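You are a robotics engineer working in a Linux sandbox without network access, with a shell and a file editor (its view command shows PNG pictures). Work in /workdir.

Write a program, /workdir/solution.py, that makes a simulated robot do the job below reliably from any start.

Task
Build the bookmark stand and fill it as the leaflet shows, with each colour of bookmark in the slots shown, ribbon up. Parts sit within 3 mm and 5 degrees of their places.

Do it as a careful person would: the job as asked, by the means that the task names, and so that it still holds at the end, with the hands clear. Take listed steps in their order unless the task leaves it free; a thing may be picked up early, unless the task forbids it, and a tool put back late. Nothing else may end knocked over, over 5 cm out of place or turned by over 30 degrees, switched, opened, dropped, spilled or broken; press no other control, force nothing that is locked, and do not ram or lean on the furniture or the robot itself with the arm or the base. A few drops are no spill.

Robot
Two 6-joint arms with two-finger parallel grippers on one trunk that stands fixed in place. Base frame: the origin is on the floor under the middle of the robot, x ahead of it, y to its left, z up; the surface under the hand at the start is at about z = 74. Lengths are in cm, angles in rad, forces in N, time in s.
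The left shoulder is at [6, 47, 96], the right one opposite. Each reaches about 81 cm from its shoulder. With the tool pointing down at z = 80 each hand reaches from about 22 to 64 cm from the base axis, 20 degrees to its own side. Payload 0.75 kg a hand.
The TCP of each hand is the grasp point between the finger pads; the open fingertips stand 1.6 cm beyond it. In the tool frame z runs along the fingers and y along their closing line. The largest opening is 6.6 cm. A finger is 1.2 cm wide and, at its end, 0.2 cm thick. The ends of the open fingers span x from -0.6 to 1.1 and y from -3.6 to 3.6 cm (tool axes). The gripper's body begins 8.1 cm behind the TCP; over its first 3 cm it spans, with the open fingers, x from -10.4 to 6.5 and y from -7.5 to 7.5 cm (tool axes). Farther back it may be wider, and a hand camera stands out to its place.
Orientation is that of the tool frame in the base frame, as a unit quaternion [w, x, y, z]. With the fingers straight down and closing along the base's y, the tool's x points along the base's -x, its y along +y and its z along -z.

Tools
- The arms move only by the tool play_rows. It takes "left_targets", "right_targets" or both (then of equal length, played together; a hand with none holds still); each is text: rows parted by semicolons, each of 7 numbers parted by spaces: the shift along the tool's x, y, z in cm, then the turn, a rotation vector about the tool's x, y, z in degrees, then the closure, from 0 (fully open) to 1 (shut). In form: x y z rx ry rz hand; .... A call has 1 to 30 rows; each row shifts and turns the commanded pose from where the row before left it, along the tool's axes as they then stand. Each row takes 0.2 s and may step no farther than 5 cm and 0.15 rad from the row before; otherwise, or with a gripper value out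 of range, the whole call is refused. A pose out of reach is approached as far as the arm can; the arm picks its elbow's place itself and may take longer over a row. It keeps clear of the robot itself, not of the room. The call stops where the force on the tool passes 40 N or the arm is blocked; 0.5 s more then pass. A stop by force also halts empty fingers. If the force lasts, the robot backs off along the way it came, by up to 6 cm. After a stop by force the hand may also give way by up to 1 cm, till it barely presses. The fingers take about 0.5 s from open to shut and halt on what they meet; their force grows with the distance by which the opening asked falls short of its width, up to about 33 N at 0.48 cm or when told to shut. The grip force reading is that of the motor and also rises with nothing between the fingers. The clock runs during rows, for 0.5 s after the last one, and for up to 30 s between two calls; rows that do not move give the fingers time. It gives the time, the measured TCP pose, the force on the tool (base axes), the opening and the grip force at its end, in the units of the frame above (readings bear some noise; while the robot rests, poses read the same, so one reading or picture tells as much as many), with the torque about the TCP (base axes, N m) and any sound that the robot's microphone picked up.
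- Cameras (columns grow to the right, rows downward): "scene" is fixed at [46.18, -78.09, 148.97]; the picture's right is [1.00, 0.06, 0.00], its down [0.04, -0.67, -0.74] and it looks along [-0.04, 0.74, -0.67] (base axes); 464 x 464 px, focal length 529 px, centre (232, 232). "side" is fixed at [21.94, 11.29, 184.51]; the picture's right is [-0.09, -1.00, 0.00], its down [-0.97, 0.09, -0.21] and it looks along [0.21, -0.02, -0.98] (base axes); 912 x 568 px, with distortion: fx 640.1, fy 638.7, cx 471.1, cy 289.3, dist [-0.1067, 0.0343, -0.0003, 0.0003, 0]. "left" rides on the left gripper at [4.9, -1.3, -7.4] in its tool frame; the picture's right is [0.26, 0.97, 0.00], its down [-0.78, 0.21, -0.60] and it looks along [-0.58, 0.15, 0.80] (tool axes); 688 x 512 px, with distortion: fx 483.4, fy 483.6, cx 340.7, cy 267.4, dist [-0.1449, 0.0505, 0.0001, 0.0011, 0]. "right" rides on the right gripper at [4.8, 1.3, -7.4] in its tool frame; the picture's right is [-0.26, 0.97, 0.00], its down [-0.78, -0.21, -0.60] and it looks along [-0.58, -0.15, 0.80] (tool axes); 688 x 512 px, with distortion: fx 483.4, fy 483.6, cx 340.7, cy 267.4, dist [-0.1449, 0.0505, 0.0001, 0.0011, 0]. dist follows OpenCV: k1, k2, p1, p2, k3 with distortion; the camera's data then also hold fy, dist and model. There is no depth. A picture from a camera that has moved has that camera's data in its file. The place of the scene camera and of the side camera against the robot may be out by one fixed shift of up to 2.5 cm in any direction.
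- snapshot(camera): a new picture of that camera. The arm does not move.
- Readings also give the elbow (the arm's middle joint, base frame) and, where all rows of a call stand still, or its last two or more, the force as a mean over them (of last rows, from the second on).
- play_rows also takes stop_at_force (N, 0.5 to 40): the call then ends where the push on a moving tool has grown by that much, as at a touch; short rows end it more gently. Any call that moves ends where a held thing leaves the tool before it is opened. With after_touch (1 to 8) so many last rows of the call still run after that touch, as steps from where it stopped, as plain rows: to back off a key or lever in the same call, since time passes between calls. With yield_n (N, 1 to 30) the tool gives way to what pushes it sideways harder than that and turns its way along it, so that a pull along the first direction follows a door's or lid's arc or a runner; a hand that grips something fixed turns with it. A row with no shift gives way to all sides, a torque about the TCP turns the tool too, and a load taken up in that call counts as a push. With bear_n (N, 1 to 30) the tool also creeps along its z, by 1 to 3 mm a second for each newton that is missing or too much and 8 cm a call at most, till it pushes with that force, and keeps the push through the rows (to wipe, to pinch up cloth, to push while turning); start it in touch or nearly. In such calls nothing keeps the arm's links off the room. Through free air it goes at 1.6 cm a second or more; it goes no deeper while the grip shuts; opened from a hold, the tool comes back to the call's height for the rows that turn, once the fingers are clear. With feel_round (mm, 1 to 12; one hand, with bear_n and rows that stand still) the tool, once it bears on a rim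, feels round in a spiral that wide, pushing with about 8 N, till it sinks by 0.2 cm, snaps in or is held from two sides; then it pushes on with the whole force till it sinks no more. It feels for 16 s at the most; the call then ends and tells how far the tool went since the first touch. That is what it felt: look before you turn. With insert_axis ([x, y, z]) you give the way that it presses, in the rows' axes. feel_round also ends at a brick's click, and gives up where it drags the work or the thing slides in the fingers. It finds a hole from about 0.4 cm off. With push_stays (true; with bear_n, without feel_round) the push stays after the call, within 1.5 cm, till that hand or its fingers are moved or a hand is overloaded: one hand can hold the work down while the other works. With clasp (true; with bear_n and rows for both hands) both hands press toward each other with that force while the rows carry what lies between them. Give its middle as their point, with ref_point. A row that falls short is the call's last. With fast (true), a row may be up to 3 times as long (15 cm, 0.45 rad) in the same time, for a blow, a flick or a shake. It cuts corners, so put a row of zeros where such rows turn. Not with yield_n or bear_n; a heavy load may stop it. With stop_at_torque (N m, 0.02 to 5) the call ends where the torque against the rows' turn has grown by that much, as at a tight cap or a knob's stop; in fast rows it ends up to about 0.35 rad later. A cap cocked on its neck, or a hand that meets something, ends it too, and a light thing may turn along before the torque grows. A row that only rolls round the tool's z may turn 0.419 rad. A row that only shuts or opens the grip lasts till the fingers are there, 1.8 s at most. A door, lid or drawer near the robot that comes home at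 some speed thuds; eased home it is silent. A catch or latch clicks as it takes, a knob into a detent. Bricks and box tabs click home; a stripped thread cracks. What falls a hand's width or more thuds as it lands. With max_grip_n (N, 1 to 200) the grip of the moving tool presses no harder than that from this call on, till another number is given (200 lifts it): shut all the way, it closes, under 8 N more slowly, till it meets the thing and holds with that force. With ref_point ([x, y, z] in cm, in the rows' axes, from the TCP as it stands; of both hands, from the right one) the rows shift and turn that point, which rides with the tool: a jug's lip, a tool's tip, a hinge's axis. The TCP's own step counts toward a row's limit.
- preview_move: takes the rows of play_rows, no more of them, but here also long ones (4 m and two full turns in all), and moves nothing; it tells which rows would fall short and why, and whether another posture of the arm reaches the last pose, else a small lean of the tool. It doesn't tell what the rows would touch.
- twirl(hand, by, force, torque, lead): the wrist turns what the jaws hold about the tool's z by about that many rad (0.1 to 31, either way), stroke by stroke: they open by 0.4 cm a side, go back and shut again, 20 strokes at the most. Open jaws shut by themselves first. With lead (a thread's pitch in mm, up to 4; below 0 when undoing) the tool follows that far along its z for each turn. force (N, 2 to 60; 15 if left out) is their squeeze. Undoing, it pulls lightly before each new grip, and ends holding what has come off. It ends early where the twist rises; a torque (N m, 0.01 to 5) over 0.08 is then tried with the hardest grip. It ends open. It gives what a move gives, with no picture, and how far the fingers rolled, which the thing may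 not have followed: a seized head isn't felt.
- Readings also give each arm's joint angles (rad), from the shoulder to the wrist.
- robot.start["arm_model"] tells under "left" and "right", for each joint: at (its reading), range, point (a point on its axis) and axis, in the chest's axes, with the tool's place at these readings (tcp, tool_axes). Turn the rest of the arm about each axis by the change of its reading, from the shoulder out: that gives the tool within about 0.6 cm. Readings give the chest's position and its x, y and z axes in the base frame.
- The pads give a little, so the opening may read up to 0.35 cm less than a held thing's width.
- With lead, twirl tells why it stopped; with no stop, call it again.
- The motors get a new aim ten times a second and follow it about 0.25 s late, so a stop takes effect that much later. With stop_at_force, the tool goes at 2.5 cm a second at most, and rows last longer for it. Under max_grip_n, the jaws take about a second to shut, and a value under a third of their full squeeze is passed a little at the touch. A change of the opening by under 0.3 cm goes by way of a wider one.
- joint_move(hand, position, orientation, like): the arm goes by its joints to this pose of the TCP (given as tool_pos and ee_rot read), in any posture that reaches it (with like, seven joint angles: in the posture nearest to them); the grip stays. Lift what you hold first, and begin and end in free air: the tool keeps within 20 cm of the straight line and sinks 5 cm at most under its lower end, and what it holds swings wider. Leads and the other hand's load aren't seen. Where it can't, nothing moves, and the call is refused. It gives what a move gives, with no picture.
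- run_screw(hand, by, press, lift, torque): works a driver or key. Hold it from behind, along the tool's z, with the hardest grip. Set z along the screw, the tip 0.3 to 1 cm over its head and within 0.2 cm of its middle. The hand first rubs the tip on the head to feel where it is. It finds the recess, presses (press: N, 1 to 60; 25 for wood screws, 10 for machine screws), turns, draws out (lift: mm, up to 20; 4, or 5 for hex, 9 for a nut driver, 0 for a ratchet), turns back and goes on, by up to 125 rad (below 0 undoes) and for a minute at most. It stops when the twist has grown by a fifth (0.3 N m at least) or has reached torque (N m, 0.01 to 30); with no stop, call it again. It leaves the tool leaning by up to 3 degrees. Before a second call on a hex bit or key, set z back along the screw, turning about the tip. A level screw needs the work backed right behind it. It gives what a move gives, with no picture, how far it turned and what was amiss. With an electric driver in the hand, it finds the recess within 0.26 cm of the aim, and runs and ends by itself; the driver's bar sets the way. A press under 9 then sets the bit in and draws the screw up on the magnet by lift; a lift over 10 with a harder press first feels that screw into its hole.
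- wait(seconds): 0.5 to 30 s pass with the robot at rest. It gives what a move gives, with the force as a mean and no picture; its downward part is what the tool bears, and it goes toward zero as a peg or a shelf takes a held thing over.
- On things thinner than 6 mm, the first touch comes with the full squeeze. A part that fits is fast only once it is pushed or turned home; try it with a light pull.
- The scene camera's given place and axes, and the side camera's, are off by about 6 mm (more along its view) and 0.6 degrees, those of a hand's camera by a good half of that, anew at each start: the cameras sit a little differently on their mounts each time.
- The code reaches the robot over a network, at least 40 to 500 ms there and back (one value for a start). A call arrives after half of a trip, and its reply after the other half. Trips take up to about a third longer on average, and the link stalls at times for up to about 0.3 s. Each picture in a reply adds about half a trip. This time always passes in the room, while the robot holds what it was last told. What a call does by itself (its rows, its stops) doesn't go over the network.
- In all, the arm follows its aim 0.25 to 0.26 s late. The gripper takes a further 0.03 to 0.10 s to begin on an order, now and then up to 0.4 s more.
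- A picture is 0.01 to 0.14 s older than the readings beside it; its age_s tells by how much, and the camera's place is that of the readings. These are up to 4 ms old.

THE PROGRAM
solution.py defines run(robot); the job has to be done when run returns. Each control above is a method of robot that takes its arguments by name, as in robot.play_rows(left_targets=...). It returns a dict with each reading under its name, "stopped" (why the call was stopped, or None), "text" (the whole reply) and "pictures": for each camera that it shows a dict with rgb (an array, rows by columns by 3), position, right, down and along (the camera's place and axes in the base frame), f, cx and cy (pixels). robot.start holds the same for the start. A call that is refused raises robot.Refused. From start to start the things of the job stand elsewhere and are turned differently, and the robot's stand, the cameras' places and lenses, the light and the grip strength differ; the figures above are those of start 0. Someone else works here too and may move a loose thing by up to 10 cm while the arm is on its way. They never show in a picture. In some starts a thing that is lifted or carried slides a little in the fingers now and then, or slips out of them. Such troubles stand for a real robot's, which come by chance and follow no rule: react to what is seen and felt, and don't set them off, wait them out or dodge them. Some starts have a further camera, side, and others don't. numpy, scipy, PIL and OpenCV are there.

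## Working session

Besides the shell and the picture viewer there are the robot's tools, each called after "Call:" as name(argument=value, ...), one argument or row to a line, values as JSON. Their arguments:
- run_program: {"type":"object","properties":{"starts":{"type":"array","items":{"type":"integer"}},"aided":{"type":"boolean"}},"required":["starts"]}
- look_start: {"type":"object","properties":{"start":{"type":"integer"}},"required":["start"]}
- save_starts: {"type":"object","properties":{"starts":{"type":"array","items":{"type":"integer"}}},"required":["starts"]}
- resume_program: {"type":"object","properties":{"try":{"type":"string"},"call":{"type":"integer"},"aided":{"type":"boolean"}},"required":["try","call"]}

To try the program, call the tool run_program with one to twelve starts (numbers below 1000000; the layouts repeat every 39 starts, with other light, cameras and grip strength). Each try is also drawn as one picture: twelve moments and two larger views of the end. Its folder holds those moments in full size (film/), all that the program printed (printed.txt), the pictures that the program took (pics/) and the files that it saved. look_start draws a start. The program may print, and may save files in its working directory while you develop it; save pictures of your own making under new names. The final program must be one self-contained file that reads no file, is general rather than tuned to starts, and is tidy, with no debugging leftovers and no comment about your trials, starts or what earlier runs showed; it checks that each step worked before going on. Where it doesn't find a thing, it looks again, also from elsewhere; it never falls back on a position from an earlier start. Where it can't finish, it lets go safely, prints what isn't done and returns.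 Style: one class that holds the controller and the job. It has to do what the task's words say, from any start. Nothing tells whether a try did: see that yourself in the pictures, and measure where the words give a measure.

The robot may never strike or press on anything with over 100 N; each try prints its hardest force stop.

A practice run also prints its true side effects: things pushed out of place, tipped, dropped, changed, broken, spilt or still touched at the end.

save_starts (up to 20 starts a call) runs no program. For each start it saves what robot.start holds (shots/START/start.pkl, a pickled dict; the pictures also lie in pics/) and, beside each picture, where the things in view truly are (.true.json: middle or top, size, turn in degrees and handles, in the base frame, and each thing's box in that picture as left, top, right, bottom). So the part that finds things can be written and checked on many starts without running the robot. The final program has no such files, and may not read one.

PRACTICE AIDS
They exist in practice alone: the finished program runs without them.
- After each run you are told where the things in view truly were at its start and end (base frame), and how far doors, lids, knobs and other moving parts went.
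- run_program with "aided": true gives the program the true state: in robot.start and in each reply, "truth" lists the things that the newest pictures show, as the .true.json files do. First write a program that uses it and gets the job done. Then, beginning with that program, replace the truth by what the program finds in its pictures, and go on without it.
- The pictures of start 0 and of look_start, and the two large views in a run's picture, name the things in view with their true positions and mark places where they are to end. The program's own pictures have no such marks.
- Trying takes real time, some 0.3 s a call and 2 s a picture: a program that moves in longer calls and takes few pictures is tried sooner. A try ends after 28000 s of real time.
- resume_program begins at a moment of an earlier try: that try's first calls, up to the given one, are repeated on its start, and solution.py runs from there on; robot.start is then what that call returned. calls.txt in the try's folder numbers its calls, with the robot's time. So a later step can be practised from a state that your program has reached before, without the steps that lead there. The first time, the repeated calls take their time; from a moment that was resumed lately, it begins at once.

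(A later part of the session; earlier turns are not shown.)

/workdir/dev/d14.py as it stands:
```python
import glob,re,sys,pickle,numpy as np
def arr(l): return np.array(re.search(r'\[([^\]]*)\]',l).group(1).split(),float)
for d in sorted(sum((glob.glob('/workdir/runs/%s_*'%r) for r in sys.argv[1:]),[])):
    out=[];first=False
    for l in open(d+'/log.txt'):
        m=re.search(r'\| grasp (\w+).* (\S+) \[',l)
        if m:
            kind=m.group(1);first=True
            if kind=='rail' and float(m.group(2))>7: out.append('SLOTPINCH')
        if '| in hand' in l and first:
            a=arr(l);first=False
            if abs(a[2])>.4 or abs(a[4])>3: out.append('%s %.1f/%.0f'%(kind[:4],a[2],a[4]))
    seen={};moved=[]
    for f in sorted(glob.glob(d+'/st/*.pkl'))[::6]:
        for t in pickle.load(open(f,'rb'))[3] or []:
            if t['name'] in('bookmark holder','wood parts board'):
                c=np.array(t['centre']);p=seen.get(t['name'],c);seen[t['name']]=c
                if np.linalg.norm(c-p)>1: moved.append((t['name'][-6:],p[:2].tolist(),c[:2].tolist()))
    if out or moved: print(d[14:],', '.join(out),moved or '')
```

Call:
run_program(
  starts=[78,79,80,81,82,83,84,85,86,87,88,89],
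  aided=true,
)

```text
start 78: the program ran to its end; ended at 1044 s after 633 calls; force stops 0; side effects: none; picture: runs/030_start78/film.png
truly, at the start (base frame, cm): bookmark stand base middle [49.9, -6.3, 74.7], turned -161.0 degrees; stepped side middle [63.9, 34.7, 80.1], turned -90.0 degrees; stepped side middle [63.9, 20.3, 80.1], turned -90.0 degrees; slotted rail middle [38.8, 29.9, 75.6], turned 130.0 degrees; slotted rail middle [50.7, 27.5, 75.9], turned -90.0 degrees; pink sign middle [55.3, 27.5, 76.8], turned -90.0 degrees; blue back board middle [59.5, 27.5, 77.6], turned -90.0 degrees; green bookmark middle [58.1, -37.0, 82.7], turned -91.0 degrees; pink bookmark middle [49.0, -42.7, 82.7], turned -91.0 degrees; yellow bookmark middle [48.9, -25.3, 82.7], turned -91.0 degrees; blue bookmark middle [57.8, -31.2, 82.7], turned -91.0 degrees; yellow bookmark middle [58.0, -42.8, 82.7], turned -91.0 degrees; blue bookmark middle [49.1, -36.9, 82.7], turned -91.0 degrees; green bookmark middle [49.1, -31.1, 82.7], turned -91.0 degrees; pink bookmark middle [58.2, -25.4, 82.7], turned -91.0 degrees
truly, at the end (base frame, cm): bookmark stand base middle [30.3, 3.7, 74.7], turned -93.0 degrees; stepped side middle [29.8, -7.5, 77.7], turned -3.0 degrees; stepped side middle [30.8, 14.9, 77.7], turned -3.0 degrees; slotted rail middle [33.7, 3.6, 80.5], turned 87.0 degrees; slotted rail middle [28.0, 3.8, 77.3], turned -93.0 degrees; pink sign middle [24.8, 4.0, 77.6], turned -93.0 degrees; blue back board middle [35.6, 3.5, 81.4], turned -93.0 degrees; green bookmark middle [33.5, 0.9, 87.8], turned -92.0 degrees; pink bookmark middle [28.4, 6.4, 84.6], turned -93.0 degrees; yellow bookmark middle [28.1, 1.4, 84.6], turned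 -93.0 degrees; blue bookmark middle [34.0, 6.2, 87.8], turned -93.0 degrees; yellow bookmark middle [33.9, 11.2, 87.8], turned -93.0 degrees; blue bookmark middle [27.8, -3.7, 84.6], turned -93.0 degrees; green bookmark middle [28.4, 11.6, 84.6], turned -93.0 degrees; pink bookmark middle [33.5, -4.2, 87.8], turned -93.0 degrees; bookmark holder middle [53.4, -34.1, 75.6], turned -90.0 degrees
The stand is built and filled.

start 79: the program ran to its end; ended at 1158 s after 590 calls; force stops 0; side effects: none; picture: runs/030_start79/film.png
truly, at the start (base frame, cm): bookmark stand base middle [40.7, -7.3, 74.7], turned 9.0 degrees; stepped side middle [63.9, 34.7, 80.1], turned -90.0 degrees; stepped side middle [63.9, 20.3, 80.1], turned -90.0 degrees; slotted rail middle [35.3, 33.0, 75.1], turned -67.0 degrees; slotted rail middle [50.7, 27.5, 75.9], turned -90.0 degrees; pink sign middle [55.3, 27.5, 76.8], turned -90.0 degrees; blue back board middle [59.5, 27.5, 77.6], turned -90.0 degrees; green bookmark middle [57.7, -37.4, 82.7], turned -93.0 degrees; pink bookmark middle [48.4, -42.7, 82.7], turned -93.0 degrees; yellow bookmark middle [48.9, -25.3, 82.7], turned -93.0 degrees; blue bookmark middle [57.7, -31.6, 82.7], turned -93.0 degrees; yellow bookmark middle [57.4, -43.2, 82.7], turned -93.0 degrees; blue bookmark middle [48.7, -36.9, 82.7], turned -93.0 degrees; green bookmark middle [49.0, -31.1, 82.7], turned -93.0 degrees; pink bookmark middle [58.2, -25.8, 82.7], turned -93.0 degrees
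truly, at the end (base frame, cm): bookmark stand base middle [30.4, 3.4, 74.7], turned 88.0 degrees; stepped side middle [30.1, -7.8, 77.7], turned -2.0 degrees; stepped side middle [30.7, 14.6, 77.7], turned -2.0 degrees; slotted rail middle [28.2, 3.5, 77.3], turned 88.0 degrees; slotted rail middle [33.8, 3.4, 80.5], turned 88.0 degrees; pink sign middle [25.0, 3.5, 77.6], turned -92.0 degrees; blue back board middle [35.7, 3.3, 81.4], turned -92.0 degrees; green bookmark middle [33.7, 0.8, 87.8], turned 89.0 degrees; pink bookmark middle [28.7, 6.1, 84.6], turned 88.0 degrees; yellow bookmark middle [27.8, 1.1, 84.6], turned -92.0 degrees; blue bookmark middle [33.9, 6.0, 87.8], turned 89.0 degrees; yellow bookmark middle [33.8, 11.0, 87.8], turned 88.0 degrees; blue bookmark middle [28.2, -4.1, 84.6], turned 88.0 degrees; green bookmark middle [28.2, 11.1, 84.6], turned 88.0 degrees; pink bookmark middle [33.8, -4.3, 87.8], turned 88.0 degrees; bookmark holder middle [53.1, -34.3, 75.6], turned -93.0 degrees
Trouble: the rail 1 has moved.
The stand is built and filled.

start 80: the program ran to its end; ended at 1322 s after 760 calls; force stops 0; side effects: none; picture: runs/030_start80/film.png
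truly, at the start (base frame, cm): bookmark stand base middle [49.0, -6.3, 74.7], turned -91.0 degrees; stepped side middle [58.9, 29.7, 80.1], turned -90.0 degrees; stepped side middle [58.9, 15.3, 80.1], turned -90.0 degrees; slotted rail middle [35.7, -7.8, 75.1], turned -78.0 degrees; slotted rail middle [45.7, 22.5, 75.9], turned -90.0 degrees; pink sign middle [50.3, 22.5, 76.8], turned -90.0 degrees; blue back board middle [54.5, 22.5, 77.6], turned -90.0 degrees; green bookmark middle [54.1, -40.7, 82.7], turned -79.0 degrees; pink bookmark middle [46.4, -48.1, 82.7], turned -79.0 degrees; yellow bookmark middle [42.7, -31.1, 82.7], turned -79.0 degrees; blue bookmark middle [52.7, -35.0, 82.7], turned -79.0 degrees; yellow bookmark middle [55.2, -46.4, 82.7], turned -79.0 degrees; blue bookmark middle [45.3, -42.4, 82.7], turned -79.0 degrees; green bookmark middle [44.2, -36.7, 82.7], turned -79.0 degrees; pink bookmark middle [51.9, -29.3, 82.7], turned -79.0 degrees; bookmark holder middle [49.0, -38.7, 75.6], turned -79.0 degrees
truly, at the end (base frame, cm): bookmark stand base middle [28.7, 4.1, 74.7], turned -90.0 degrees; stepped side middle [28.8, -7.1, 77.7], turned 1.0 degrees; stepped side middle [28.7, 15.3, 77.7], turned 0.0 degrees; slotted rail middle [32.2, 4.2, 80.5], turned -90.0 degrees; slotted rail middle [26.6, 4.1, 77.3], turned -90.0 degrees; pink sign middle [23.4, 4.1, 77.6], turned -90.0 degrees; blue back board middle [34.1, 4.1, 81.4], turned -90.0 degrees; green bookmark middle [32.0, 1.6, 87.8], turned 91.0 degrees; pink bookmark middle [26.7, 6.7, 84.6], turned 90.0 degrees; yellow bookmark middle [26.8, 1.5, 84.6], turned 90.0 degrees; blue bookmark middle [32.0, 6.8, 87.8], turned 90.0 degrees; yellow bookmark middle [32.1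, 11.8, 87.8], turned 91.0 degrees; blue bookmark middle [26.8, -3.5, 84.6], turned 90.0 degrees; green bookmark middle [26.8, 11.8, 84.6], turned 90.0 degrees; pink bookmark middle [32.0, -3.5, 87.8], turned 90.0 degrees; bookmark holder middle [49.0, -38.7, 75.6], turned -79.0 degrees
Trouble: the rail 1 has moved.
Trouble: the bookmark 6 does not go in.
Trouble: the blue bookmark of the back row does not sit in its place.
The stand is built and filled.

start 81: the program ran to its end; ended at 371 s after 201 calls; force stops 0; side effects: none; picture: runs/030_start81/film.png
truly, at the start (base frame, cm): bookmark stand base middle [50.0, -2.1, 74.7], turned 180.0 degrees; stepped side middle [63.9, 34.7, 80.1], turned -90.0 degrees; stepped side middle [63.9, 20.3, 80.1], turned -90.0 degrees; slotted rail middle [37.0, 21.3, 75.5], turned 57.0 degrees; slotted rail middle [50.7, 27.5, 75.9], turned -90.0 degrees; pink sign middle [55.3, 27.5, 76.8], turned -90.0 degrees; blue back board middle [59.5, 27.5, 77.6], turned -90.0 degrees; green bookmark middle [58.4, -35.6, 82.7], turned -87.0 degrees; pink bookmark middle [49.7, -41.8, 82.7], turned -87.0 degrees; yellow bookmark middle [48.5, -24.5, 82.7], turned -87.0 degrees; blue bookmark middle [57.8, -29.8, 82.7], turned -87.0 degrees; yellow bookmark middle [58.7, -41.4, 82.7], turned -87.0 degrees; blue bookmark middle [49.4, -36.1, 82.7], turned -87.0 degrees; green bookmark middle [49.1, -30.3, 82.7], turned -87.0 degrees; pink bookmark middle [57.8, -24.0, 82.7], turned -87.0 degrees; wood parts board middle [54.5, 27.5, 75.9], turned -90.0 degrees
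truly, at the end (base frame, cm): bookmark stand base middle [30.3, 3.8, 74.7], turned -92.0 degrees; stepped side middle [29.9, -7.4, 77.7], turned -2.0 degrees; stepped side middle [30.8, 15.0, 77.7], turned -2.0 degrees; slotted rail middle [25.6, 32.5, 75.1], turned -91.0 degrees; slotted rail middle [33.8, 3.7, 80.5], turned 88.0 degrees; pink sign middle [55.3, 27.6, 76.8], turned -90.0 degrees; blue back board middle [35.7, 3.6, 81.4], turned -92.0 degrees; green bookmark middle [58.4, -35.6, 82.7], turned -87.0 degrees; pink bookmark middle [49.7, -41.8, 82.7], turned -87.0 degrees; yellow bookmark middle [48.5, -24.5, 82.7], turned -87.0 degrees; blue bookmark middle [57.8, -29.8, 82.7], turned -87.0 degrees; yellow bookmark middle [58.7, -41.4, 82.7], turned -87.0 degrees; blue bookmark middle [49.4, -36.1, 82.7], turned -87.0 degrees; green bookmark middle [49.1, -30.3, 82.7], turned -87.0 degrees; pink bookmark middle [57.8, -24.0, 82.7], turned -87.0 degrees; bookmark holder middle [53.6, -32.9, 75.6], turned -87.0 degrees
Trouble: the rail 2 has moved.
Trouble: the rail 2 slipped out of the fingers.
Trouble: the rail 2 has moved.
Trouble: the left arm has no way to take rail 2 to its place.
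Trouble: the left arm has no way to take rail 2 to its place.
Trouble: the left arm has no way to take rail 2 to its place.
Trouble: the left arm has no way to take rail 2 to its place.
Trouble: the left arm has no way to take rail 2 to its place.
Not in place: front rail, sign, green bookmark of the front row, pink bookmark of the front row, yellow bookmark of the front row, blue bookmark of the front row, yellow bookmark of the back row, blue bookmark of the back row, green bookmark of the back row, pink bookmark of the back row.

start 82: the program ran to its end; ended at 1958 s after 1323 calls; force stops 0; side effects: none; picture: runs/030_start82/film.png
truly, at the start (base frame, cm): bookmark stand base middle [53.2, -6.4, 74.7], turned -88.0 degrees; stepped side middle [63.9, 34.7, 80.1], turned -90.0 degrees; stepped side middle [63.9, 20.3, 80.1], turned -90.0 degrees; slotted rail middle [34.2, -0.1, 75.1], turned 57.0 degrees; slotted rail middle [43.0, 32.7, 75.9], turned 53.0 degrees; pink sign middle [55.3, 27.5, 76.8], turned -90.0 degrees; blue back board middle [59.5, 27.5, 77.6], turned -90.0 degrees; green bookmark middle [58.1, -37.0, 82.7], turned -91.0 degrees; pink bookmark middle [49.1, -42.7, 82.7], turned -91.0 degrees; yellow bookmark middle [48.9, -25.3, 82.7], turned -91.0 degrees; blue bookmark middle [57.9, -31.2, 82.7], turned -91.0 degrees; yellow bookmark middle [58.1, -42.8, 82.7], turned -91.0 degrees; blue bookmark middle [49.1, -36.9, 82.7], turned -91.0 degrees; green bookmark middle [49.2, -31.1, 82.7], turned -91.0 degrees; pink bookmark middle [58.2, -25.4, 82.7], turned -91.0 degrees; wood parts board middle [54.5, 27.5, 75.9], turned -90.0 degrees
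truly, at the end (base frame, cm): bookmark stand base middle [28.8, 4.1, 74.7], turned -88.0 degrees; stepped side middle [29.2, -7.1, 77.7], turned 2.0 degrees; stepped side middle [28.4, 15.3, 77.7], turned 2.0 degrees; slotted rail middle [26.6, 4.0, 77.3], turned 92.0 degrees; slotted rail middle [32.2, 4.2, 80.5], turned -88.0 degrees; pink sign middle [23.4, 3.9, 77.6], turned -88.0 degrees; blue back board middle [34.2, 4.3, 81.4], turned -88.0 degrees; green bookmark middle [32.1, 1.8, 87.8], turned -88.0 degrees; pink bookmark middle [26.8, 6.6, 84.6], turned -88.0 degrees; yellow bookmark middle [26.5, 1.4, 84.6], turned -88.0 degrees; blue bookmark middle [31.8, 6.7, 87.8], turned -88.0 degrees; yellow bookmark middle [31.7, 11.9, 87.8], turned -88.0 degrees; blue bookmark middle [26.6, -3.7, 84.6], turned -88.0 degrees; green bookmark middle [26.2, 11.6, 84.6], turned -88.0 degrees; pink bookmark middle [32.2, -3.3, 87.8], turned -88.0 degrees; bookmark holder middle [53.5, -34.0, 75.6], turned -91.0 degrees
Trouble: the rail 2 has moved.
Trouble: the base has moved.
Trouble: the side 2 does not go in.
Trouble: the side 2 does not go in.
Trouble: the bookmark 6 does not go in.
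Trouble: the bookmark 6 does not go in.
The stand is built and filled.

start 83: the program ran to its end; ended at 1201 s after 628 calls; force stops 0; side effects: none; picture: runs/030_start83/film.png
truly, at the start (base frame, cm): bookmark stand base middle [44.1, -2.5, 74.7], turned -167.0 degrees; stepped side middle [63.9, 34.7, 80.1], turned -90.0 degrees; stepped side middle [63.9, 20.3, 80.1], turned -90.0 degrees; slotted rail middle [36.5, 21.7, 75.5], turned -126.0 degrees; slotted rail middle [50.7, 27.5, 75.9], turned -90.0 degrees; pink sign middle [55.3, 27.5, 76.8], turned -90.0 degrees; blue back board middle [59.5, 27.5, 77.6], turned -90.0 degrees; green bookmark middle [58.2, -34.9, 82.7], turned -90.0 degrees; pink bookmark middle [49.2, -40.7, 82.7], turned -90.0 degrees; yellow bookmark middle [48.8, -23.3, 82.7], turned -90.0 degrees; blue bookmark middle [57.8, -29.1, 82.7], turned -90.0 degrees; yellow bookmark middle [58.2, -40.7, 82.7], turned -90.0 degrees; blue bookmark middle [49.2, -34.9, 82.7], turned -90.0 degrees; green bookmark middle [49.2, -29.1, 82.7], turned -90.0 degrees; pink bookmark middle [58.2, -23.3, 82.7], turned -90.0 degrees; bookmark holder middle [53.5, -32.0, 75.6], turned -90.0 degrees
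truly, at the end (base frame, cm): bookmark stand base middle [30.0, 3.9, 74.7], turned -93.0 degrees; stepped side middle [29.6, -7.3, 77.7], turned -2.0 degrees; stepped side middle [30.6, 15.1, 77.7], turned -2.0 degrees; slotted rail middle [27.9, 4.0, 77.3], turned 87.0 degrees; slotted rail middle [33.5, 3.8, 80.5], turned 87.0 degrees; pink sign middle [24.7, 4.1, 77.6], turned -93.0 degrees; blue back board middle [35.4, 3.6, 81.4], turned -93.0 degrees; green bookmark middle [33.6, 1.2, 87.8], turned 87.0 degrees; pink bookmark middle [28.3, 6.5, 84.6], turned 87.0 degrees; yellow bookmark middle [27.6, 1.4, 84.6], turned -93.0 degrees; blue bookmark middle [33.7, 6.4, 87.8], turned 87.0 degrees; yellow bookmark middle [33.6, 11.4, 87.8], turned 88.0 degrees; blue bookmark middle [27.8, -3.7, 84.6], turned 87.0 degrees; green bookmark middle [28.7, 11.6, 84.6], turned 87.0 degrees; pink bookmark middle [33.4, -3.8, 87.8], turned 87.0 degrees; bookmark holder middle [53.5, -32.0, 75.6], turned -90.0 degrees
Trouble: the rail 2 has moved.
The stand is built and filled.

start 84: the program ran to its end; ended at 1025 s after 554 calls; force stops 0; side effects: none; picture: runs/030_start84/film.png
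truly, at the start (base frame, cm): bookmark stand base middle [44.2, 11.3, 74.7], turned 172.0 degrees; stepped side middle [58.9, 44.7, 80.1], turned -90.0 degrees; stepped side middle [58.9, 30.3, 80.1], turned -90.0 degrees; slotted rail middle [40.3, 37.5, 75.9], turned -90.0 degrees; slotted rail middle [34.0, 34.1, 75.1], turned -90.0 degrees; pink sign middle [50.3, 37.5, 76.8], turned -90.0 degrees; blue back board middle [54.5, 37.5, 77.6], turned -90.0 degrees; green bookmark middle [53.1, -26.8, 82.7], turned -90.0 degrees; pink bookmark middle [44.1, -32.6, 82.7], turned -90.0 degrees; yellow bookmark middle [43.8, -15.2, 82.7], turned -90.0 degrees; blue bookmark middle [52.8, -21.0, 82.7], turned -90.0 degrees; yellow bookmark middle [53.1, -32.6, 82.7], turned -90.0 degrees; blue bookmark middle [44.1, -26.8, 82.7], turned -90.0 degrees; green bookmark middle [44.1, -21.0, 82.7], turned -90.0 degrees; pink bookmark middle [53.1, -15.2, 82.7], turned -90.0 degrees; wood parts board middle [49.5, 37.5, 75.9], turned -90.0 degrees
truly, at the end (base frame, cm): bookmark stand base middle [29.9, 4.4, 74.7], turned 91.0 degrees; stepped side middle [30.1, -6.8, 77.7], turned 1.0 degrees; stepped side middle [29.7, 15.6, 77.7], turned 1.0 degrees; slotted rail middle [33.3, 4.4, 80.5], turned -89.0 degrees; slotted rail middle [27.7, 4.3, 77.3], turned 91.0 degrees; pink sign middle [24.5, 4.2, 77.6], turned -89.0 degrees; blue back board middle [35.3, 4.4, 81.4], turned -89.0 degrees; green bookmark middle [33.1, 1.7, 87.8], turned 91.0 degrees; pink bookmark middle [27.9, 7.0, 84.6], turned 91.0 degrees; yellow bookmark middle [27.7, 1.8, 84.6], turned 90.0 degrees; blue bookmark middle [33.2, 6.9, 87.8], turned 91.0 degrees; yellow bookmark middle [33.3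, 12.0, 87.8], turned 91.0 degrees; blue bookmark middle [27.6, -3.2, 84.6], turned 91.0 degrees; green bookmark middle [27.8, 12.0, 84.6], turned 91.0 degrees; pink bookmark middle [33.6, -3.3, 87.8], turned 91.0 degrees; wood parts board middle [49.5, 37.5, 75.9], turned -90.0 degrees
The stand is built and filled.

start 85: the program ran to its end; ended at 854 s after 512 calls; force stops 0; side effects: none; picture: runs/030_start85/film.png
truly, at the start (base frame, cm): bookmark stand base middle [48.6, 5.7, 74.7], turned -140.0 degrees; stepped side middle [63.9, 44.7, 80.1], turned -90.0 degrees; stepped side middle [63.9, 30.3, 80.1], turned -90.0 degrees; slotted rail middle [46.3, 36.4, 75.9], turned 77.0 degrees; slotted rail middle [33.4, 42.5, 75.1], turned -69.0 degrees; pink sign middle [55.3, 37.5, 76.8], turned -90.0 degrees; blue back board middle [59.5, 37.5, 77.6], turned -90.0 degrees; green bookmark middle [59.4, -26.3, 82.7], turned -83.0 degrees; pink bookmark middle [51.3, -33.2, 82.7], turned -83.0 degrees; yellow bookmark middle [48.7, -16.0, 82.7], turned -83.0 degrees; blue bookmark middle [58.4, -20.6, 82.7], turned -83.0 degrees; yellow bookmark middle [60.2, -32.1, 82.7], turned -83.0 degrees; blue bookmark middle [50.5, -27.5, 82.7], turned -83.0 degrees; green bookmark middle [49.8, -21.7, 82.7], turned -83.0 degrees; pink bookmark middle [58.0, -14.8, 82.7], turned -83.0 degrees; bookmark holder middle [54.5, -24.1, 75.6], turned -83.0 degrees
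truly, at the end (base frame, cm): bookmark stand base middle [29.5, 3.4, 74.7], turned -92.0 degrees; stepped side middle [29.0, -7.7, 77.7], turned -2.0 degrees; stepped side middle [29.9, 14.6, 77.7], turned -2.0 degrees; slotted rail middle [32.9, 3.3, 80.5], turned 88.0 degrees; slotted rail middle [27.3, 3.6, 77.3], turned -92.0 degrees; pink sign middle [24.1, 3.7, 77.6], turned -92.0 degrees; blue back board middle [34.8, 3.2, 81.4], turned -92.0 degrees; green bookmark middle [33.0, 0.8, 87.8], turned -92.0 degrees; pink bookmark middle [27.3, 6.2, 84.6], turned -92.0 degrees; yellow bookmark middle [27.5, 1.1, 84.6], turned 88.0 degrees; blue bookmark middle [32.8, 5.8, 87.8], turned -92.0 degrees; yellow bookmark middle [33.4, 11.1, 87.8], turned -92.0 degrees; blue bookmark middle [26.8, -4.0, 84.6], turned -92.0 degrees; green bookmark middle [27.7, 11.3, 84.6], turned -93.0 degrees; pink bookmark middle [32.8, -4.2, 87.8], turned -92.0 degrees; wood parts board middle [54.3, 37.5, 75.9], turned -90.0 degrees
The stand is built and filled.

start 86: the program ran to its end; ended at 886 s after 505 calls; force stops 0; side effects: none; picture: runs/030_start86/film.png
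truly, at the start (base frame, cm): bookmark stand base middle [38.6, 11.4, 74.7], turned 105.0 degrees; stepped side middle [58.8, 50.2, 80.1], turned -90.0 degrees; stepped side middle [58.9, 35.8, 80.1], turned -90.0 degrees; slotted rail middle [36.7, 46.7, 75.7], turned 70.0 degrees; slotted rail middle [45.7, 42.9, 75.9], turned -90.0 degrees; pink sign middle [50.3, 43.0, 76.8], turned -90.0 degrees; blue back board middle [54.5, 43.0, 77.6], turned -90.0 degrees; green bookmark middle [53.2, -20.6, 82.7], turned -86.0 degrees; pink bookmark middle [44.6, -27.0, 82.7], turned -86.0 degrees; yellow bookmark middle [43.2, -9.7, 82.7], turned -86.0 degrees; blue bookmark middle [52.5, -14.8, 82.7], turned -86.0 degrees; yellow bookmark middle [53.6, -26.4, 82.7], turned -86.0 degrees; blue bookmark middle [44.2, -21.2, 82.7], turned -86.0 degrees; green bookmark middle [43.9, -15.4, 82.7], turned -86.0 degrees; pink bookmark middle [52.5, -9.0, 82.7], turned -86.0 degrees; wood parts board middle [49.5, 42.9, 75.9], turned -90.0 degrees
truly, at the end (base frame, cm): bookmark stand base middle [30.2, 3.9, 74.7], turned 91.0 degrees; stepped side middle [30.3, -7.2, 77.7], turned 1.0 degrees; stepped side middle [30.1, 15.2, 77.7], turned 1.0 degrees; slotted rail middle [33.6, 4.0, 80.5], turned -89.0 degrees; slotted rail middle [28.0, 4.0, 77.3], turned -89.0 degrees; pink sign middle [24.8, 3.9, 77.6], turned -90.0 degrees; blue back board middle [35.6, 4.0, 81.4], turned -89.0 degrees; green bookmark middle [33.8, 1.5, 87.8], turned -89.0 degrees; pink bookmark middle [28.1, 6.5, 84.6], turned -90.0 degrees; yellow bookmark middle [28.3, 1.4, 84.6], turned -89.0 degrees; blue bookmark middle [33.8, 6.6, 87.8], turned -89.0 degrees; yellow bookmark middle [33.3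, 11.7, 87.8], turned -89.0 degrees; blue bookmark middle [28.1, -3.6, 84.6], turned -90.0 degrees; green bookmark middle [27.8, 11.7, 84.6], turned -90.0 degrees; pink bookmark middle [33.5, -3.6, 87.8], turned -89.0 degrees; wood parts board middle [49.5, 42.9, 75.9], turned -90.0 degrees
The stand is built and filled.

start 87: the program ran to its end; ended at 1005 s after 526 calls; force stops 0; side effects: none; picture: runs/030_start87/film.png
truly, at the start (base frame, cm): bookmark stand base middle [40.4, 2.4, 74.7], turned 94.0 degrees; stepped side middle [63.9, 39.7, 80.1], turned -90.0 degrees; stepped side middle [63.9, 25.3, 80.1], turned -90.0 degrees; slotted rail middle [49.0, 31.9, 75.9], turned 77.0 degrees; slotted rail middle [40.2, 31.5, 75.1], turned -95.0 degrees; pink sign middle [55.3, 32.5, 76.8], turned -90.0 degrees; blue back board middle [59.5, 32.5, 77.6], turned -90.0 degrees; green bookmark middle [58.2, -29.9, 82.7], turned -90.0 degrees; pink bookmark middle [49.2, -35.7, 82.7], turned -90.0 degrees; yellow bookmark middle [48.8, -18.3, 82.7], turned -90.0 degrees; blue bookmark middle [57.8, -24.1, 82.7], turned -90.0 degrees; yellow bookmark middle [58.2, -35.7, 82.7], turned -90.0 degrees; blue bookmark middle [49.2, -29.9, 82.7], turned -90.0 degrees; green bookmark middle [49.2, -24.1, 82.7], turned -90.0 degrees; pink bookmark middle [58.2, -18.3, 82.7], turned -90.0 degrees; wood parts board middle [54.5, 32.5, 75.9], turned -90.0 degrees
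truly, at the end (base frame, cm): bookmark stand base middle [30.0, 4.4, 74.7], turned 91.0 degrees; stepped side middle [30.2, -6.8, 77.7], turned 1.0 degrees; stepped side middle [29.9, 15.6, 77.7], turned 1.0 degrees; slotted rail middle [27.9, 4.3, 77.3], turned 91.0 degrees; slotted rail middle [33.5, 4.4, 80.5], turned -89.0 degrees; pink sign middle [24.6, 4.3, 77.6], turned -89.0 degrees; blue back board middle [35.4, 4.5, 81.4], turned -89.0 degrees; green bookmark middle [33.6, 2.0, 87.8], turned 91.0 degrees; pink bookmark middle [27.9, 6.9, 84.6], turned 90.0 degrees; yellow bookmark middle [27.7, 1.8, 84.6], turned 91.0 degrees; blue bookmark middle [33.5, 7.0, 87.8], turned -89.0 degrees; yellow bookmark middle [33.6, 12.0, 87.8], turned -89.0 degrees; blue bookmark middle [28.2, -3.3, 84.6], turned 91.0 degrees; green bookmark middle [27.5, 11.9, 84.6], turned 91.0 degrees; pink bookmark middle [33.4, -3.2, 87.8], turned 91.0 degrees; bookmark holder middle [53.5, -27.0, 75.6], turned -90.0 degrees
The stand is built and filled.

start 88: the program ran to its end; ended at 1171 s after 629 calls; force stops 0; side effects: none; picture: runs/030_start88/film.png
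truly, at the start (base frame, cm): bookmark stand base middle [51.9, -6.2, 74.7], turned -179.0 degrees; stepped side middle [63.3, 35.9, 80.1], turned -89.0 degrees; stepped side middle [63.6, 21.5, 80.1], turned -89.0 degrees; slotted rail middle [50.1, 17.8, 75.9], turned -89.0 degrees; slotted rail middle [34.8, 19.4, 75.1], turned 77.0 degrees; pink sign middle [54.9, 28.5, 76.8], turned -89.0 degrees; blue back board middle [59.1, 28.6, 77.6], turned -89.0 degrees; green bookmark middle [58.6, -34.6, 82.7], turned -87.0 degrees; pink bookmark middle [50.0, -40.9, 82.7], turned -87.0 degrees; yellow bookmark middle [48.7, -23.6, 82.7], turned -87.0 degrees; blue bookmark middle [58.0, -28.9, 82.7], turned -87.0 degrees; yellow bookmark middle [59.0, -40.4, 82.7], turned -87.0 degrees; blue bookmark middle [49.6, -35.1, 82.7], turned -87.0 degrees; green bookmark middle [49.3, -29.3, 82.7], turned -87.0 degrees; pink bookmark middle [58.0, -23.1, 82.7], turned -87.0 degrees; wood parts board middle [54.1, 28.5, 75.9], turned -89.0 degrees
truly, at the end (base frame, cm): bookmark stand base middle [29.8, 3.9, 74.7], turned -93.0 degrees; stepped side middle [29.3, -7.3, 77.7], turned -3.0 degrees; stepped side middle [30.2, 15.1, 77.7], turned -3.0 degrees; slotted rail middle [27.5, 4.0, 77.3], turned 88.0 degrees; slotted rail middle [33.2, 3.8, 80.5], turned 87.0 degrees; pink sign middle [24.3, 4.1, 77.6], turned -93.0 degrees; blue back board middle [35.1, 3.7, 81.4], turned -93.0 degrees; green bookmark middle [33.0, 1.1, 87.8], turned -92.0 degrees; pink bookmark middle [27.9, 6.5, 84.6], turned -92.0 degrees; yellow bookmark middle [27.8, 1.5, 84.6], turned -92.0 degrees; blue bookmark middle [33.4, 6.3, 87.8], turned -93.0 degrees; yellow bookmark middle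 [33.7, 11.3, 87.8], turned -93.0 degrees; blue bookmark middle [27.1, -3.6, 84.6], turned -93.0 degrees; green bookmark middle [27.7, 11.7, 84.6], turned -92.0 degrees; pink bookmark middle [32.6, -3.8, 87.8], turned -93.0 degrees; bookmark holder middle [53.8, -32.0, 75.6], turned -87.0 degrees
Trouble: the rail 1 has moved.
Not in place: yellow bookmark of the front row.

start 89: the program ran to its end; ended at 906 s after 516 calls; force stops 0; side effects: none; picture: runs/030_start89/film.png
truly, at the start (base frame, cm): bookmark stand base middle [48.5, 1.7, 74.7], turned -83.0 degrees; stepped side middle [58.9, 39.7, 80.1], turned -90.0 degrees; stepped side middle [58.9, 25.3, 80.1], turned -90.0 degrees; slotted rail middle [40.3, 32.5, 75.9], turned -90.0 degrees; slotted rail middle [32.6, 22.9, 75.1], turned 87.0 degrees; pink sign middle [50.3, 32.5, 76.8], turned -90.0 degrees; blue back board middle [54.5, 32.5, 77.6], turned -90.0 degrees; green bookmark middle [53.2, -29.9, 82.7], turned -90.0 degrees; pink bookmark middle [44.2, -35.7, 82.7], turned -90.0 degrees; yellow bookmark middle [43.8, -18.3, 82.7], turned -90.0 degrees; blue bookmark middle [52.8, -24.1, 82.7], turned -90.0 degrees; yellow bookmark middle [53.2, -35.7, 82.7], turned -90.0 degrees; blue bookmark middle [44.2, -29.9, 82.7], turned -90.0 degrees; green bookmark middle [44.2, -24.1, 82.7], turned -90.0 degrees; pink bookmark middle [53.2, -18.3, 82.7], turned -90.0 degrees; wood parts board middle [49.5, 32.5, 75.9], turned -90.0 degrees
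truly, at the end (base frame, cm): bookmark stand base middle [29.2, 3.9, 74.7], turned -89.0 degrees; stepped side middle [29.5, -7.2, 77.7], turned 1.0 degrees; stepped side middle [28.9, 15.1, 77.7], turned 1.0 degrees; slotted rail middle [32.6, 4.0, 80.5], turned -89.0 degrees; slotted rail middle [27.0, 3.9, 77.3], turned -88.0 degrees; pink sign middle [23.8, 3.8, 77.6], turned -89.0 degrees; blue back board middle [34.5, 4.1, 81.4], turned -88.0 degrees; green bookmark middle [32.5, 1.4, 87.8], turned -89.0 degrees; pink bookmark middle [27.2, 6.5, 84.6], turned -88.0 degrees; yellow bookmark middle [27.2, 1.4, 84.6], turned -89.0 degrees; blue bookmark middle [32.7, 6.5, 87.8], turned -89.0 degrees; yellow bookmark middle [32.2, 11.6, 87.8], turned -89.0 degrees; blue bookmark middle [27.0, -3.7, 84.6], turned -89.0 degrees; green bookmark middle [27.0, 11.6, 84.6], turned -88.0 degrees; pink bookmark middle [32.5, -3.7, 87.8], turned -89.0 degrees; bookmark holder middle [48.5, -27.0, 75.6], turned -90.0 degrees
Trouble: the rail 2 has moved.
The stand is built and filled.
```

```bash
cd /workdir/dev; ./sm 030 150 | grep -v leans; for d in ../runs/030_*; do echo -n "${d##*start}: "; awk '/STEP/{if(n)printf "%d ",n;n=0} /\| entry/{n++} END{print ""}' $d/log.txt; done; python3 d14.py 030
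```

```text
== 78 placed 19 1 633|1044| END real 890 cpu 83
== 79 placed 17 1 590|1158| END real 894 cpu 75
138 TROUBLE the rail 1 has moved
== 80 placed 17 1 760|1322| END real 1170 cpu 105
152 TROUBLE the rail 1 has moved
411 TROUBLE the bookmark 6 does not go in
566 TROUBLE the blue bookmark of the back row does not sit in its place
== 81 placed 4 1 201|371| END real 317 cpu 32
128 TROUBLE the rail 2 has moved
141 DROP rail 2 [50.32 27.32 78.27 .63 -1.08 -89.77] .0 22]
141 TROUBLE the rail 2 slipped out of the fingers
177 TROUBLE the rail 2 has moved
189 TROUBLE the left arm has no way to take rail 2 to its place
191 TROUBLE the left arm has no way to take rail 2 to its place
193 TROUBLE the left arm has no way to take rail 2 to its place
195 TROUBLE the left arm has no way to take rail 2 to its place
197 TROUBLE the left arm has no way to take rail 2 to its place
== 82 placed 15 1 1323|1958| END real 1902 cpu 195
22 TROUBLE the rail 2 has moved
42 TROUBLE the base has moved
256 TROUBLE the side 2 does not go in
367 TROUBLE the side 2 does not go in
944 TROUBLE the bookmark 6 does not go in
1019 TROUBLE the bookmark 6 does not go in
== 83 placed 15 1 628|1200| END real 915 cpu 76
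161 TROUBLE the rail 2 has moved
== 84 placed 14 1 554|1025| END real 854 cpu 75
== 85 placed 18 1 512|854| END real 737 cpu 68
== 86 placed 14 1 505|886| END real 744 cpu 67
== 87 placed 14 1 526|1005| END real 790 cpu 70
== 88 placed 15 1 629|1171| END real 890 cpu 72
14 TROUBLE the rail 1 has moved
== 89 placed 14 1 516|906| END real 753 cpu 67
139 TROUBLE the rail 2 has moved
78: 1 1 2 2 2 2 1 1 1 2 8 5 1 1 
79: 1 1 2 2 2 2 2 1 2 1 1 1 1 1 
80: 1 1 2 2 2 3 1 1 1 21 1 3 1 1 
81: 1 1 2 2 
82: 5 36 5 5 2 18 3 1 1 2 3 17 1 1 
83: 1 1 2 2 2 2 1 1 1 1 1 3 1 1 
84: 1 1 2 4 2 2 1 1 1 2 1 2 1 1 
85: 1 1 2 2 2 2 2 1 1 1 1 1 1 1 
86: 1 1 2 2 2 2 2 1 1 1 1 1 1 1 
87: 1 1 2 2 2 2 1 2 1 1 1 1 1 1 
88: 1 1 2 2 2 2 1 1 1 1 1 1 1 1 
89: 1 1 2 2 3 2 1 1 2 1 1 1 1 1 
030_start80 book -0.3/4 
030_start82 book -0.4/-1 
030_start83 book 0.4/-0, book 0.5/-0 
030_start84 book 0.5/-0 
030_start85 book 0.4/-0 
030_start86 side -0.4/5 
030_start87 book 0.5/1 
030_start88 side -0.5/4 
030_start89 book -0.5/-2, book 0.5/1 
```

```bash
cd /workdir/dev; wc -l *.py | tail -40; ./lg 030_81 | head -150
```

```text
    20 d8.py
    16 d9.py
    20 disc.py
    55 dry.py
     3 dsum.py
   121 e1.py
    34 e2.py
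    62 e3.py
    93 e4.py
    28 e5.py
     3 e6.py
     5 ed.py
    56 exp1.py
    40 exp2.py
    16 exp3.py
    37 exp4.py
    19 exp5.py
    12 exp6.py
    15 exp7.py
     4 exp8.py
     4 exp9.py
   132 find.py
    15 foot.py
   126 geo.py
    65 hook.py
   517 job.py
  1616 keep_015.py
  1746 keep_final_027.py
  1754 keep_final_029.py
    24 kin.py
   122 parts.py
   134 plan.py
    35 rep.py
    26 show.py
  1797 sol.py
    81 t0.py
    11 truth.py
    34 v0.py
   277 vis.py
 10294 total
2 STEP sort_bookmarks
12 colours 0 [2 0 3 1 1 3 0 2] [.95 .92 .95 .93 .95 .94 .9 .91]
12 STEP bring_base
12 slide right 1.505 .166
12 grasp rail 2 .0 [0. 0. 1.] 0 90.0 .0
18 at grasp [-.1 .05 -.09 -.3 .06 -.22]
19 width 2.33 [-.08 .09 -.08 -.48 .09 -.19]
35 at grasp [-.04 -.01 .03 .1 -.29 -.04]
36 width 1.22 [-.07 .04 -.03 .01 -.42 -.06]
44 STEP right side
44 grasp side 1 .515 [.5 0. 1.2] 15 -2.271 .0
49 at grasp [.12 -0. -.06 -.08 .13 -.05]
50 width .55 [.14 -.03 -0. -.03 .14 -.07]
57 in hand [.22 -.01 .02 -.41 -.32 -.04]
60 hover [-.15 .11 1.45 -.15 .12 1.42] [.04 .02 .04 .22 .22 .16]
61 settled [.02 .01 1.55 .02 .03 1.54] [0. 0. 0.]
62 entry 1.0 [.02 -.02 .68 .02 .01 .67] [.2, -.8, 1.5]
63 seen [.02 -.03 .76 .02 -.02 .75]
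64 down [.05 -.09 .13 .05 -.06 .13] [1.8, -7.4, 8.4]
65 seen [.03 -.11 .09 .03 -.07 .16]
69 PLACED right side [-.03 -.04 .07 -.13 -.05 .49]
69 STEP left side
69 grasp side 2 1.753 [.5 0. 1.2] 15 -2.14 12.001
73 at grasp [.01 .04 -.14 0. .31 -.02]
74 width .58 [-.01 -.08 -.12 .27 .2 -.16]
80 in hand [.2 -.02 -.02 -.77 -.3 .05]
83 hover [-.04 .04 1.45 -.04 .07 1.45] [.03 .02 .03 .14 .15 .14]
83 settled [-.04 .04 1.45 -.04 .07 1.45] [0. 0. 0.]
84 entry 1.0 [.02 .04 .51 .02 .04 .52] [-1.0, 3.3, 1.7]
85 seen [.09 .07 .49 .09 .06 .52]
86 down [.01 -.03 .01 .01 -.02 .04] [-1.4, -.5, 11.5]
87 seen [-.05 -.01 .02 -.05 .05 0.]
91 PLACED left side [-.04 .01 .01 .2 .23 .39]
91 STEP back board
91 grasp back board .0 [0. 0. 3.7] 0 -92.191 .0
97 at grasp [.05 0. -.05 -.05 .14 -.11]
98 width .29 [.07 -.06 -.02 .01 .16 -.11]
104 in hand [.06 .02 .09 .2 -.2 .16]
107 hover [.04 -0. 2.77 .04 -.07 2.64] [.03 .04 .03 .23 .13 .14]
107 settled [.04 -0. 2.77 .04 -.07 2.64] [0. 0. 0.]
108 entry 2.4 [.04 .07 2.19 .04 .1 2.22] [.2, .7, .8]
110 seen [.03 .15 1.86 .03 .16 1.88]
114 settled [-.05 -.08 1.32 -.05 -.15 1.25] [0. 0. 0.]
115 entry 1.0 [.01 .09 .75 .01 .15 .79] [.9, -.6, 2.3]
117 seen [.02 .11 .51 .02 .18 .59]
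118 down [.09 .03 .11 .09 .05 .25] [.8, -.4, 1.9]
119 seen [.05 .05 .1 .05 .06 .25]
123 PLACED back board [.01 .07 .01 .65 -.14 -.2]
123 STEP back rail
123 grasp rail 2 .0 [0. 0. 1.] 0 -92.286 .0
128 TROUBLE the rail 2 has moved
132 grasp rail 2 .335 [0. 0. 1.] 0 -92.287 .0
139 at grasp [-.02 .02 -.01 .01 -.28 -.15]
140 width 2.33 [-.02 .02 -.01 .01 -.28 -.15]
141 DROP rail 2 [50.32 27.32 78.27 .63 -1.08 -89.77] .0 22]
right_elbow: [8.31, -36.69, 124.7]
left joints allow a turn about the tool's z of: [1.92, -4.189]
chest position: [.0, -.01, 96.0]
chest axes: [[1.0, .0, .0], [.0, 1.0, .0], [.0, .0, 1.0]]
141 TROUBLE the rail 2 slipped out of the fingers
143 grasp rail 1 .0 [0. 0. 1.] 0 -92.282 .0
146 refit rail 1 [0. .16 -.01 .09 -.09 1.08] .897 .791
151 at grasp [.03 .02 .13 -.03 .09 -.07]
152 width 2.33 [-.02 .15 .18 -.29 -.03 -.19]
160 in hand [.07 .02 .26 .55 .09 -.15]
163 hover [-.06 .5 2.24 -.06 .63 2.26] [.02 .02 .02 .34 .11 .09]
165 settled [.03 .37 1.88 .03 .34 1.85] [0. 0. 0.]
166 entry 1.6 [-.02 .24 1.22 -.02 .24 1.19] [-.3, -1.4, 1.9]
167 seen [-.03 .28 1.17 -.03 .27 1.18]
167 settled [-.03 .28 1.17 -.03 .27 1.18] [0. 0. 0.]
168 entry .8 [.03 .08 .33 .03 .09 .34] [-3.5, 6.7, .0]
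169 seen [.08 .14 .36 .08 .14 .42]
170 down [.11 .19 .15 .11 .22 .29] [-.4, 1.3, 4.5]
171 seen [.01 .18 .05 .01 .23 .08]
175 PLACED back rail [-.06 .25 .01 3.69 -.01 -.13]
175 STEP front rail
175 grasp rail 2 .45 [0. 0. 1.] 0 -92.332 .0
177 TROUBLE the rail 2 has moved
189 TROUBLE the left arm has no way to take rail 2 to its place
191 TROUBLE the left arm has no way to take rail 2 to its place
193 TROUBLE the left arm has no way to take rail 2 to its place
195 TROUBLE the left arm has no way to take rail 2 to its place
197 TROUBLE the left arm has no way to take rail 2 to its place
197 STEP retire
201 DONE ['front rail', 'sign', 'green bookmark of the front row', 'pink bookmark of the front row', 'yellow bookmark of the front row', 'blue bookmark of the front row', 'yellow bookmark of the back row', 'blue bookmark of the back row', 'green bookmark of th
201 END real 317 cpu 32
```

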